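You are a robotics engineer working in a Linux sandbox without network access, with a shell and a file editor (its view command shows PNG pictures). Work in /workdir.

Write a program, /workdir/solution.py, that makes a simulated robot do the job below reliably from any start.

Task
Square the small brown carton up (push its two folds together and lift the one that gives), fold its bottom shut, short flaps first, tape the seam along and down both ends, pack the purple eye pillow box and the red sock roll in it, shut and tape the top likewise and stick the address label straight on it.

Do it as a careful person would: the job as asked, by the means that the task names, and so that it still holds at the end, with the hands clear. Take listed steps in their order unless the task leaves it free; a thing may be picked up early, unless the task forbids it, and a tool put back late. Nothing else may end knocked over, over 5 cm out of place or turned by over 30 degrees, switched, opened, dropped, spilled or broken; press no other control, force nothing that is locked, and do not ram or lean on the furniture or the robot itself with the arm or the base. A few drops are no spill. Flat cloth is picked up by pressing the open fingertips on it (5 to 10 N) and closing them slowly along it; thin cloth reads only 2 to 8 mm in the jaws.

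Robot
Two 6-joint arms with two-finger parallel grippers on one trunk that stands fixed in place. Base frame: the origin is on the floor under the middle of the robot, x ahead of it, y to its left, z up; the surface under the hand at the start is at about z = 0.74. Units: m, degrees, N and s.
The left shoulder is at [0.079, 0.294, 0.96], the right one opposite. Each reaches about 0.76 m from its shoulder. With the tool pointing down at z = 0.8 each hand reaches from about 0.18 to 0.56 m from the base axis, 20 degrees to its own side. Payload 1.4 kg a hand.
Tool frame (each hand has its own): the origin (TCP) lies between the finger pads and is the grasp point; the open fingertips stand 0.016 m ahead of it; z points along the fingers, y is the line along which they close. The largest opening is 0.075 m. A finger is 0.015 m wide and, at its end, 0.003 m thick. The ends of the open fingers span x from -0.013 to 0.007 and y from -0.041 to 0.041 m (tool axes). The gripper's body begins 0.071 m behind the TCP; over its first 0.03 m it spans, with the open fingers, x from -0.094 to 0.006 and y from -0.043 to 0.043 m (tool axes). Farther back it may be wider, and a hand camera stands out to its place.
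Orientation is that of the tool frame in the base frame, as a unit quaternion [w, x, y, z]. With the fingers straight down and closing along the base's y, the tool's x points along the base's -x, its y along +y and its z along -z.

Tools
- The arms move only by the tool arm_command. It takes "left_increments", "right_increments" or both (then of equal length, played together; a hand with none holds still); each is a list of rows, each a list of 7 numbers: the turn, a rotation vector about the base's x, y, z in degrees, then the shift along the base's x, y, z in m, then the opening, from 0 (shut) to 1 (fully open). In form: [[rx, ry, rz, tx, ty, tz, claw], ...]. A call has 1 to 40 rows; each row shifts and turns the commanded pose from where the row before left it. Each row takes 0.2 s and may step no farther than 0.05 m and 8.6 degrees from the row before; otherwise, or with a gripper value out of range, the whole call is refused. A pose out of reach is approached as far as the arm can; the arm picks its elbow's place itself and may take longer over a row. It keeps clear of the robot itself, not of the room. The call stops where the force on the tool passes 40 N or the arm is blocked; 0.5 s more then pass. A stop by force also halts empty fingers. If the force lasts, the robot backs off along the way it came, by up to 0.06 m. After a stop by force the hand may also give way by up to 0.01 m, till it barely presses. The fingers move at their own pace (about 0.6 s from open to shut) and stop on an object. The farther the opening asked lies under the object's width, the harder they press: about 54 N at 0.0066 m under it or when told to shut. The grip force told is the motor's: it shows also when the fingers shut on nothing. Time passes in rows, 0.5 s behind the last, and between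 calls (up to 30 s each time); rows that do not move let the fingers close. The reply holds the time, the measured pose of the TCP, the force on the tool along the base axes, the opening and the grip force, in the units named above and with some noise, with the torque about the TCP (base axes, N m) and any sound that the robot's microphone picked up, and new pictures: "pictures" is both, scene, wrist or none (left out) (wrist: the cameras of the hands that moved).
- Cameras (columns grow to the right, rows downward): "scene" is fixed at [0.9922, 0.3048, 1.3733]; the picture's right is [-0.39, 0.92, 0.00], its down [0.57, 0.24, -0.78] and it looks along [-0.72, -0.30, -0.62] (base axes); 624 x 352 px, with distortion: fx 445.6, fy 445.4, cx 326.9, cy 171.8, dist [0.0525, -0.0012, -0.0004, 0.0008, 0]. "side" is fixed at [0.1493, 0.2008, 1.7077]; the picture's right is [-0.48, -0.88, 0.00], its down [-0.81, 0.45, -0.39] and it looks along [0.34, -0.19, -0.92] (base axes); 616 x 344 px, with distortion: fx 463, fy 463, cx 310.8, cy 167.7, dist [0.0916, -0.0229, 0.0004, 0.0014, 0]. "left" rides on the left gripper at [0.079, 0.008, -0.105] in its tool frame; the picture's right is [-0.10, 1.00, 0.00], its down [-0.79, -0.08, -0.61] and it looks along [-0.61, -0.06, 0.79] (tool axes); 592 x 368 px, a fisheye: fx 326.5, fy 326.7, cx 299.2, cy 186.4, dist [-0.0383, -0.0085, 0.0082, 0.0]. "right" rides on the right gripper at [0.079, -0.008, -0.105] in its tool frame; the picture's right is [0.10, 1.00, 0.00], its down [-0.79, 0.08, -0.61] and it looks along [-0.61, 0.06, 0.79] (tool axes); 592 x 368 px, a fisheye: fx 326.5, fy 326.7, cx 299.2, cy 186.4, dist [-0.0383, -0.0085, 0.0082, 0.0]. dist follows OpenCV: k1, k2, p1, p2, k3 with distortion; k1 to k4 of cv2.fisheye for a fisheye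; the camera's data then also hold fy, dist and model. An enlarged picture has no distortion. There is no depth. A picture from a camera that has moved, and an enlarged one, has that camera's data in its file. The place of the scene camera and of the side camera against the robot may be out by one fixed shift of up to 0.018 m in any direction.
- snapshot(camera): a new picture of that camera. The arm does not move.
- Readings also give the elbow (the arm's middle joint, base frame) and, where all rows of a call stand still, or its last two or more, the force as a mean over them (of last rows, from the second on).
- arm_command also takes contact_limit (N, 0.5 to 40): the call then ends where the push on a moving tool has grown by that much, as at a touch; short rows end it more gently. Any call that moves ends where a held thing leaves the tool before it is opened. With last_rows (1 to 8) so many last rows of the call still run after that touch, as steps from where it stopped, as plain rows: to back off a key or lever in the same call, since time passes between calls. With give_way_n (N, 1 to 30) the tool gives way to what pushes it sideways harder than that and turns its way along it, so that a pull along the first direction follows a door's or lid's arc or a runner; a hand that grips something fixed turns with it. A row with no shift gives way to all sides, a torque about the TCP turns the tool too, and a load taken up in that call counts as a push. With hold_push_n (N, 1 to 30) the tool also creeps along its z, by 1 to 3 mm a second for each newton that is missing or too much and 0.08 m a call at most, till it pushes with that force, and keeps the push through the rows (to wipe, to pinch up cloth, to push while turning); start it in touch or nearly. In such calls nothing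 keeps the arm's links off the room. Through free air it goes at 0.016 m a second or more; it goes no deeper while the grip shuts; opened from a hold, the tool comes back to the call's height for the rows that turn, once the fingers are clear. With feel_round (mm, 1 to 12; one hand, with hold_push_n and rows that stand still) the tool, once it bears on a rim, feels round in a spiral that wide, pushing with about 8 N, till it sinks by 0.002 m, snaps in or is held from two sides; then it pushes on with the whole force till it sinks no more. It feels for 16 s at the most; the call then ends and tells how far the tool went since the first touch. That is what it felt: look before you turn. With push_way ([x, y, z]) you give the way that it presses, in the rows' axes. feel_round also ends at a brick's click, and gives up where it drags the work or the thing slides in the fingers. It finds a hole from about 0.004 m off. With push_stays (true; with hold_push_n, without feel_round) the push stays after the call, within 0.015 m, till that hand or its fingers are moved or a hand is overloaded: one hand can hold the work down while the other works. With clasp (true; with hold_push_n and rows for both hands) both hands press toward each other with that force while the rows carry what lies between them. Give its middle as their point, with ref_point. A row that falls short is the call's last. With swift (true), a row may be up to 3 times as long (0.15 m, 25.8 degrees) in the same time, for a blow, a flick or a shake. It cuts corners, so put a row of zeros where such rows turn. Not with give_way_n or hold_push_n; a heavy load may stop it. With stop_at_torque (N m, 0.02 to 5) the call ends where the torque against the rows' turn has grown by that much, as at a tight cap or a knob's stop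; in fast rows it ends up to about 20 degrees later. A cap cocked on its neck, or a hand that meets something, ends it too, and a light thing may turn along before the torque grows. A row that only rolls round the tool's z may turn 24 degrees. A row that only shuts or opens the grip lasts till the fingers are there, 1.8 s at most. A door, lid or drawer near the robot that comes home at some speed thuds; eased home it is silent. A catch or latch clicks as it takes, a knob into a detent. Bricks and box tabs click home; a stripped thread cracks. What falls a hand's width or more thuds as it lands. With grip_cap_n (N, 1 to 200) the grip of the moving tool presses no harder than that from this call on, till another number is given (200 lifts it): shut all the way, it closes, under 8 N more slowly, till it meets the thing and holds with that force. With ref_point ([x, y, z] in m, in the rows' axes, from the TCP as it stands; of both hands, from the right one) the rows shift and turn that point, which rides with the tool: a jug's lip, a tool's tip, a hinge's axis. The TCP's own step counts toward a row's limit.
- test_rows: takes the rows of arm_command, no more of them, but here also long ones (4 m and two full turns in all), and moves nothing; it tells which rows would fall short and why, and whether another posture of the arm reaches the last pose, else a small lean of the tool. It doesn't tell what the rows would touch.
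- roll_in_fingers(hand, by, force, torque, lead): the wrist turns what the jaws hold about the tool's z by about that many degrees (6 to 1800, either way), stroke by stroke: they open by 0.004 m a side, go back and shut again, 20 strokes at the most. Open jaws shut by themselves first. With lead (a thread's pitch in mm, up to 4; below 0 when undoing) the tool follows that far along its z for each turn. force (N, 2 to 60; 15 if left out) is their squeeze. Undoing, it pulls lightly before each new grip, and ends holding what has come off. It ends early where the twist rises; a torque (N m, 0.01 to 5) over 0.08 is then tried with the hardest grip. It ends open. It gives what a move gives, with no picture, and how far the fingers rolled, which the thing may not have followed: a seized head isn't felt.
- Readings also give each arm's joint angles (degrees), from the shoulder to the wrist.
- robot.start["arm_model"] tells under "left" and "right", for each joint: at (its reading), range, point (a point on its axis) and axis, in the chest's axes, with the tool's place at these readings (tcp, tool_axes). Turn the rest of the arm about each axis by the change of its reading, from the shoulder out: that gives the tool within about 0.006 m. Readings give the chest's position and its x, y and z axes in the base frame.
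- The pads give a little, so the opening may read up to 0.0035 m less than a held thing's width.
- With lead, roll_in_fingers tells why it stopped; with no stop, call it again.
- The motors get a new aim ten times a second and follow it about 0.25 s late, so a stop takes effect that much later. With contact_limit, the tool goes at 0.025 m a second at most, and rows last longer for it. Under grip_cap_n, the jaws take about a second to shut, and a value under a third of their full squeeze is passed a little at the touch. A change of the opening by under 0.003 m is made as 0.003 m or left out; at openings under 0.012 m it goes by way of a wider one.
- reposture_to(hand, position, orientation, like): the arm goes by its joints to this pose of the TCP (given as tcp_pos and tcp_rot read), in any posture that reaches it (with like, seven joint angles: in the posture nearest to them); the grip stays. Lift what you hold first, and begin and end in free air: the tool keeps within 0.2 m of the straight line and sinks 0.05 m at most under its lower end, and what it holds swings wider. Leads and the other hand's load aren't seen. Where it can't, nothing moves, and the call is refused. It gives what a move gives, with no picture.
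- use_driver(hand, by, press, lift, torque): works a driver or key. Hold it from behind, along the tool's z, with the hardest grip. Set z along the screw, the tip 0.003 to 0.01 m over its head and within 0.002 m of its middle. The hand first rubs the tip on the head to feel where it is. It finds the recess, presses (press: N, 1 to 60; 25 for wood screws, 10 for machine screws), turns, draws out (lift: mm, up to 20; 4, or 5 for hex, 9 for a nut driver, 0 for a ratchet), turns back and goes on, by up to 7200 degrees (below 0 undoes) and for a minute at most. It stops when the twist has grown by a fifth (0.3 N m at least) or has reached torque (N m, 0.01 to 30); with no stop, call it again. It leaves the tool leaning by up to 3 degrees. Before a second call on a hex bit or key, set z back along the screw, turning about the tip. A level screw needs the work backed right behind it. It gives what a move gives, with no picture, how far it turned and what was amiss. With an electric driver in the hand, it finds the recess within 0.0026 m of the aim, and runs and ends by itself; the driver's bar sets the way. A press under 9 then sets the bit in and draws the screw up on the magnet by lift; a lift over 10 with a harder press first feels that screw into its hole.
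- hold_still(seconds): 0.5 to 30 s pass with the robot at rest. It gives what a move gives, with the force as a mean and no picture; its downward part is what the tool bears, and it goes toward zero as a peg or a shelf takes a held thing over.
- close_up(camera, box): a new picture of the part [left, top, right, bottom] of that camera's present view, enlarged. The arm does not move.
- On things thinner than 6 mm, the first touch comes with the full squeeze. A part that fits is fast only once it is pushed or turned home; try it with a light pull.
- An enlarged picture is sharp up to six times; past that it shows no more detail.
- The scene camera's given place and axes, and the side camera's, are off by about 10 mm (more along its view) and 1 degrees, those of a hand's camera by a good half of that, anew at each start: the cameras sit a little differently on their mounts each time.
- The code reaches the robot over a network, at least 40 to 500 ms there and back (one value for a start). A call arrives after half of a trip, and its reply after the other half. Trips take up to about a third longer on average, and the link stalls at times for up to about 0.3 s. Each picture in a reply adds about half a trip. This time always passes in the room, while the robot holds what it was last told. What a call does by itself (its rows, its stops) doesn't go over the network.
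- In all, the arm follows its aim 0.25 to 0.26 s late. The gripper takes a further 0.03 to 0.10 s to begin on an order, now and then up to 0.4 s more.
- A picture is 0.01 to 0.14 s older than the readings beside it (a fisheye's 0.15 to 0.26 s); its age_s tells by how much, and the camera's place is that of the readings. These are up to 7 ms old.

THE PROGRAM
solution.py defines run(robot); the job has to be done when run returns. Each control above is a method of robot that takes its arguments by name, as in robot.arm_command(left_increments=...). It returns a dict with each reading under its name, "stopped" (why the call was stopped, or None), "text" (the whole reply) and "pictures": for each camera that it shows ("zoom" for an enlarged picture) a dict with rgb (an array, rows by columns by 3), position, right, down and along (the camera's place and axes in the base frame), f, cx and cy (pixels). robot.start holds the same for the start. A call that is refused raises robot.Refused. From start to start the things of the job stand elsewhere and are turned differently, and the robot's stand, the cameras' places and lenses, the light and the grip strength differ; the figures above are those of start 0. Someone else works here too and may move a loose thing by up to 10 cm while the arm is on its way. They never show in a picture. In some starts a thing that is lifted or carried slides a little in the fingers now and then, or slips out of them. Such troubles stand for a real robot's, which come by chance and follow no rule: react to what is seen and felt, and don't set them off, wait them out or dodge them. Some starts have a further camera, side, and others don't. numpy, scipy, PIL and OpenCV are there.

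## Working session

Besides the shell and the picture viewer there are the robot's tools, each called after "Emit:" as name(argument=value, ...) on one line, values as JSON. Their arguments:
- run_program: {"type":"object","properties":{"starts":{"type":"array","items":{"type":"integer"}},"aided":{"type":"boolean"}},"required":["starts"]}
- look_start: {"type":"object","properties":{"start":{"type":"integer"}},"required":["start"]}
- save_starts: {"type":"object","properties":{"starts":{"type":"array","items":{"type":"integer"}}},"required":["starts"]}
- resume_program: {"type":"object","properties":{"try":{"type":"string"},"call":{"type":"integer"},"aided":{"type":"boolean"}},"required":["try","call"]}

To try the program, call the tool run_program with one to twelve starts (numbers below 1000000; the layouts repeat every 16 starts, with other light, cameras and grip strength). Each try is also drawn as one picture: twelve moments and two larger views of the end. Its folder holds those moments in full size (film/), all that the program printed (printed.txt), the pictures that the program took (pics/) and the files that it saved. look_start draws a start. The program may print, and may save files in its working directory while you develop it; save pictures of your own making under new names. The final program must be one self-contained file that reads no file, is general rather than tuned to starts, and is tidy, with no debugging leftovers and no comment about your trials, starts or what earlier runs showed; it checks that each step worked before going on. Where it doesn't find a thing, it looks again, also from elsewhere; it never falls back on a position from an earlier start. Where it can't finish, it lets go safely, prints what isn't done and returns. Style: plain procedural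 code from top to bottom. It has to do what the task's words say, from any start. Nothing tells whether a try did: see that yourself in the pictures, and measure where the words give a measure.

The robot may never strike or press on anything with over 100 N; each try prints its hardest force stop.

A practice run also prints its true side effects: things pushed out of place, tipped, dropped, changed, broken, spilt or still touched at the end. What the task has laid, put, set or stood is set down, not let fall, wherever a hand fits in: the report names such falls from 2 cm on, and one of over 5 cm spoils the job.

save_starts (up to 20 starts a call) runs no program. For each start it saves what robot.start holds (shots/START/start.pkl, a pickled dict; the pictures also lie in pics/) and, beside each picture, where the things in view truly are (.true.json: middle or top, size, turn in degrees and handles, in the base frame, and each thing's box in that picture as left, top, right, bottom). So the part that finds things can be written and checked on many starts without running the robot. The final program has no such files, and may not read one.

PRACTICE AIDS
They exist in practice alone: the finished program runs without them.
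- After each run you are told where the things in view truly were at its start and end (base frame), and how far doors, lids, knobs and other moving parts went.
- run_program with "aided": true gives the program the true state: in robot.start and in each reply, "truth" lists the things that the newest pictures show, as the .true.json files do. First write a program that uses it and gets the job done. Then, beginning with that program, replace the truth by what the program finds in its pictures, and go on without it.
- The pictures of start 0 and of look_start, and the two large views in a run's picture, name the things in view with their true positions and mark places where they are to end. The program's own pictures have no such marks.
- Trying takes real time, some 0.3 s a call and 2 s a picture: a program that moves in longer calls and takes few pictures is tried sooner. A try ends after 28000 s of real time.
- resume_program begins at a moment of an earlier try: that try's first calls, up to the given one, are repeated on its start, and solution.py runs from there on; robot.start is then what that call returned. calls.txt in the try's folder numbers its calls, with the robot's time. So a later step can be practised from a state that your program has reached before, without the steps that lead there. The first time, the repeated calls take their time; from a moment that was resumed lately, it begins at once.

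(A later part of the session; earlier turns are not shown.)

```bash
cd /workdir && cat dev/g_flaps.py && cat dev/x53.py
```

```text
# ---------------------------------------------------------------- folding flaps

def upper_end():
    return int(S["carton"]["T"][2, 2] > 0)


def crease(k):
    """The frame of an upper flap's crease: x along it, y into the carton, z up."""
    F = carton_slabs(S["carton"]["T"], S["carton"]["skew"], np.zeros(8))[4 + k][0]
    inward = F[:3, 1] * np.sign((S["carton"]["T"][:3, 3] - F[:3, 3]) @ F[:3, 1])
    return pose(np.column_stack([np.cross(inward, F[:3, 2]), inward, F[:3, 2]]), apply(F, (0, 0, -FLAP / 2)))


def on_flap(angle, out, along, over):
    """A point over a flap's outer face, in its crease's frame."""
    return turn(EX, -angle) @ vec(along, -BOARD / 2 - over, out)


def flap_pair(short):
    """The upper short or long flaps, by the hand that each is nearer to."""
    pair = sorted((4 * upper_end() + int(short) + n for n in (0, 2)), key=lambda k: crease(k)[1, 3])
    return dict(right=pair[0], left=pair[1])


def scene_with(ks, angle):
    flaps = np.array(S["carton"]["flaps"], float)
    flaps[list(ks)] = angle
    return carton_slabs(S["carton"]["T"], S["carton"]["skew"], flaps)


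def shell_room(T, claw, slabs):
    """How far the hand, but for its fingers' ends, keeps from the slabs."""
    shell = hand_balls(0.075 * claw)
    shell = shell[shell[:, 2] < -0.015]
    return room(np.c_[apply(T, shell[:, :3]), shell[:, 3]], slabs)


def apart(a, b):
    return (np.linalg.norm(a[:, None, :3] - b[None, :, :3], axis=2) - a[:, None, 3] - b[None, :, 3]).min()


def best_pair(options, stages):
    """Of each hand's (rating, way), the two ways that are best together and keep the arms apart at these stages."""
    found = {hand: sorted(o, key=lambda f: -f[0])[:40] for hand, o in options.items()}
    balls = {hand: [[arm_balls(hand, joints(hand, way(s)[0])[0]) for s in stages] for _, way in found[hand]] for hand in SIGN}
    best = (-0.3, None)
    for (i, (a, left)), (j, (b, right)) in itertools.product(enumerate(found["left"]), enumerate(found["right"])):
        if min(a, b) + 0.1 * (a + b) > best[0]:
            between_arms = min(apart(p, q) for p, q in zip(balls["left"][i], balls["right"][j]))
            best = max(best, (min(a, b, between_arms / 0.025) + 0.1 * (a + b), dict(left=left, right=right)), key=lambda o: o[0])
    print("  rated", round(best[0], 2))  # dev
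    if best[1] is None:
        raise Trouble("the hands cannot reach the flaps")
    return best[1]


def short_ways(hand, k, last):
    """Ways for the open hand to fold a short flap with one finger and then squeeze it towards its wall."""
    C, ways, angles = crease(k), [], (0, 45, 90, max(last, 120))
    others = [slab for n, slab in enumerate(S["things"]["carton"]) if n in (0, 2) or n >= 4 and n % 2 == 0]
    for roll, along, lean, first, final in itertools.product((1, -1), np.arange(-0.045, 0.046, 0.015), range(-30, 31, 10), (-15, 0, 20, 40), (0, 12)):
        def way(angle, over=0.0, how=(roll, along, lean, first, final)):
            roll, along, lean, first, final = how
            p = on_flap(angle, 0.05, along, over + 0.002)
            R = turn(EX, np.interp(angle, (0, 110), (first, final))) @ turn(EY, lean) @ aim(-EZ, roll * EX)
            width = min(0.075, p[1] + 0.003 + over + max(0, 130 - angle) * 0.0008)
            return C @ at_tip(R, p, (0, -roll * (width / 2 + 0.0015), 0.014)), width / 0.075
        if min(joints(hand, way(*stage)[0])[1] for stage in ((0, 0.022), (angles[-1], 0), (60, 0.02))) > 5:
            free = min(shell_room(*way(a), others) for a in angles[2:])
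            if free > -0.004:
                rating = min(ease(hand, [way(a)[0] for a in angles], ("carton", "arm")), (free + 0.005) / 0.01)
                ways.append((rating - abs(first) / 300 - abs(lean) / 300 - final / 60, way))
    return ways


def long_ways(hand, k, pair, along):
    """Ways for the shut fingers to fold a long flap, touching it at this place along the seam."""
    C, ways, angles = crease(k), [], (0, 30, 60, 90)
    along *= C[:3, 0] @ seam()[:3, 0]
    scenes = [scene_with(pair.values(), a) for a in angles]
    for roll, lean, first in itertools.product(range(0, 360, 30), range(-45, 46, 15), (10, 25, 40, 55)):
        def way(angle, over=0.0, how=(roll, lean, first)):
            roll, lean, first = how
            last = (12, np.clip(lean, -18, 18)) if upper_end() else (first - np.clip(first - 20, 0, 20), lean)
            R = turn(EX, np.interp(angle, (0, 90), (first, last[0]))) @ turn(EY, np.interp(angle, (30, 90), (lean, last[1])))
            R = R @ turn(EZ, roll) @ aim(-EZ, EX)
            return C @ at_tip(R, on_flap(angle, np.interp(angle, (0, 50, 90), (0.052, 0.048, 0.04)), along, over + 0.004)), 0.0
        if min(joints(hand, way(*stage)[0])[1] for stage in ((0, 0.02), (90, 0), (40, 0.02))) > 6:
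            free = min(shell_room(*way(a), scene) for a, scene in zip(angles, scenes))
            if free > 0.001:
                ways.append((min(ease(hand, [way(a)[0] for a in angles], ("carton", "arm")), free / 0.012) - abs(lean) / 200, way))
    return ways


def hold_way(folding):
    """A way for the right hand to come down astride its long flap, one finger on a short flap and one behind the wall."""
    F, best = seam(), (-0.3, None)
    left = np.vstack([arm_balls("left", joints("left", folding(a)[0])[0]) for a in (0, 45, 90)])
    for roll, lean, ahead in itertools.product((1, -1), (2, 6, 10, 14), (5, 0, -5)):
        def way(rise, slack=0.0, how=(roll, lean, ahead)):
            R = turn(EX, -how[1]) @ aim(-EZ, how[0] * EX) @ turn(EY, -how[2])
            inner = vec(-0.055, WIDTH / 2 + BOARD - 0.044 - slack, rise - 0.011)
            return F @ at_tip(R, inner, vec(0, how[0] * (0.0225 + slack), 0.016)), (0.045 + 2 * slack) / 0.075
        rating = min(ease("right", [way(rise)[0] for rise in (0, 0.104)], ("carton", "arm")),
                     apart(left, arm_balls("right", joints("right", way(0)[0])[0])) / 0.025, 0.7)
        best = max(best, (rating - lean / 100 + (ahead - 5) / 50, way), key=lambda b: b[0])
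    print("  rated hold", round(best[0], 2))  # dev
    if best[1] is None:
        raise Trouble("the right hand cannot hold the carton")
    return best[1]


def follow(ways, stages, gain=0.9, **options):
    """Leads the hands through stages of their ways, with the aims running ahead by what the soft joints trail."""
    for stage in stages:
        aims = {h: way(*np.atleast_1d(stage)) for h, way in ways.items()}
        mend(ways, gain)
        move({h: a[0] for h, a in aims.items()}, {h: a[1] for h, a in aims.items()}, step=0.008, **options)


def come_to(ways, *stage):
    for hand, way in ways.items():
        travel(hand, *way(*stage))
    settle({hand: way(*stage)[0] for hand, way in ways.items()})


def fold_short(last):
    """Folds the short flaps, each as far as last tells for its hand."""
    pair = flap_pair(True)
    S["claw"].update(left=1.0, right=1.0)
    ways = best_pair({h: short_ways(h, k, last[h]) for h, k in pair.items()}, (45, 90, 120))
    ways = {h: lambda angle, over=0.0, way=way, h=h: way(min(angle, last[h]), over) for h, way in ways.items()}
    come_to(ways, 0, 0.022)
    most = max(last.values())
    follow(ways, np.linspace(0, most, round(most / 9)))
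    follow(ways, [most], wait=15)
    relax(ways)
    for angle in (130, 105, 80):
        move({h: way(angle, 0.004)[0] for h, way in ways.items()}, {h: way(angle, 0.004)[1] for h, way in ways.items()})
    move({h: way(60, 0.02)[0] for h, way in ways.items()})
    S["carton"]["flaps"][list(pair.values())] = 90
    note_carton()
    see_carton(loose=not upper_end(), free=list(pair.values()))


def turn_flaps(ways, staying=None):
    """Turns long flaps down with a force that grows with the lag; a staying hand, with its own push, takes it up sideways."""
    frames, forces, angle = {h: crease(flap_pair(False)[h])[:3, :3] for h in ways}, dict.fromkeys(ways, 0.0), 0
    own = staying and S["push"][staying][1]
    for _ in range(24):
        lags = {h: (apply(S["goal"][h], TIP) - tip(h)) @ frames[h] @ turn(EX, -angle) @ EY * (angle > 0) for h in ways}
        if angle == 90 and max(lags.values()) < 0.003:
            return
        onward = max(lags.values()) < 0.009
        angle = min(90, angle + 9 * onward)
        for h in ways:
            forces[h] = np.clip(forces[h] + 130 * lags[h] + 3 * onward * (angle < 20), 1, 15)
            push(h, forces[h] * frames[h] @ turn(EX, 4 - angle) @ EY)
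            if staying:
                push(staying, own - S["push"][h][1] * (1, 1, 0))
        move({h: S["goal"][h] for h in [staying] if h} | {h: way(angle)[0] for h, way in ways.items()}, step=0.008)
        mend(SIGN if staying else ways, 0.5)
        trace_fold((angle, *np.round(list(forces.values()), 1).tolist()), SIGN if staying else ways)  # dev
    if angle < 90:
        raise Trouble("a long flap jams")


def fold_long():
    """Folds the long flaps together, so that their forces cancel, or in turn where one of them is ahead already.

    On top, where the contents keep a short flap from resting level, the right hand holds that down for the first one.
    """
    pair, flaps = flap_pair(False), S["carton"]["flaps"]
    first, second = ("right", "left") if flaps[pair["right"]] > max(25, flaps[pair["left"]]) else ("left", "right")
    holder = "right" if upper_end() and first == "left" else None
    S["claw"].update(left=0.0, right=0.0)
    ways = best_pair({h: long_ways(h, k, pair, -0.045 * upper_end()) for h, k in pair.items()}, (45, 90))

    def press(hands, force, wait=0):
        for h in hands:
            push(h, -force * EZ)
        move({h: ways[h](90)[0] for h in hands}, wait=wait)
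        mend(hands, 0.5)
        trace_fold(("press", force), hands)  # dev

    if upper_end() or np.ptp(flaps[list(pair.values())]) > 20:
        travel("left", rest_pose("left"))
        if holder:
            holding = {holder: hold_way(ways["left"])}
            come_to(holding, 0.104, 0.008)
            follow(holding, [(rise, 0.008) for rise in (0.075, 0.05, 0.03, 0.015, 0.006)] + [(0, 0.004), (0, 0)])
        else:
            travel("right", rest_pose("right"))
        come_to({first: ways[first]}, 0, 0.02)
        follow({first: ways[first]}, [0])
        turn_flaps({first: ways[first]}, holder)
        flaps[[*flap_pair(True).values(), pair[first]]] = 90
        note_carton()
        press([first], 12)
        if holder:
            relax(holding)
            follow(holding, [(0.006, 0.008), (0.055, 0.008), (0.104, 0.008)], 0)
        come_to({second: ways[second]}, 0, 0.02)
        follow({second: ways[second]}, [0])
        press([first], 19)
        turn_flaps({second: ways[second]}, first)
    else:
        come_to(ways, 0, 0.02)
        follow(ways, [0])
        turn_flaps(ways)
    press(SIGN, 11, 8)
    press(SIGN, 0)
    relax(ways)
    move({h: way(70, 0.005)[0] for h, way in ways.items()})
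    move({h: way(40, 0.02)[0] for h, way in ways.items()})
    flaps[[*flap_pair(True).values(), *pair.values()]] = 90, 90, 90 - S["spring"], 90 - S["spring"]
    note_carton()
    see_carton(loose=not upper_end(), free=list(pair.values()))


def shut_end():
    """Folds the upper short flaps far enough for them to rest level, then the long ones over them."""
    short, long = list(flap_pair(True).values()), list(flap_pair(False).values())
    see_carton(loose=not upper_end(), free=long + short)
    bring(*S["places"]["packing" if upper_end() else "bottom"], near=0.035 if upper_end() else 0.055, straight=8)
    last = float(np.clip(92 + 1.32 * S["spring"], 105, 154))
    if max(S["carton"]["flaps"][long]) < 20 and min(S["carton"]["flaps"][short]) < 88:
        fold_short(dict(left=last, right=min(last, 128) if upper_end() else last))
        if min(S["carton"]["flaps"][short]) < 65:
            raise Trouble("the short flaps do not stay down")
    fold_long()
    if min(S["carton"]["flaps"][long]) < 28:
        raise Trouble("the long flaps do not stay over the short ones")
RUN=None; TRACE=1
@guarded
def run(robot):
    global follow, fold_long
    load_state(robot,RUN+'/'+STATE); S['n0']=N0
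    plain=follow; long=fold_long
    def traced(ways,stages,*a,**k):
        for st in stages:
            plain(ways,[st],*a,**k)
            if st in (0,(0,0)): trace_fold(st,ways); print([(tool(h)[:3,2]@seam()[:3,:3]).round(1).tolist()+(tool(h)[:3,0]@seam()[:3,:3]).round(1).tolist() for h in ways])
            if st in globals().get('PICS',()): S['k']=S.get('k',0)+1; zoom('f%d'%S['k'],'scene',apply(seam(),(0,0,0.04)),0.17); [shot('w%d'%S['k'],h) for h in ways if h=='right']
    def long2():
        global follow
        stage('short',lambda:0); follow=traced; long()
    fold_long=long2
    if STATE=='short': long2()
    else: shut_end()
    stage('shut1',lambda:0)
```

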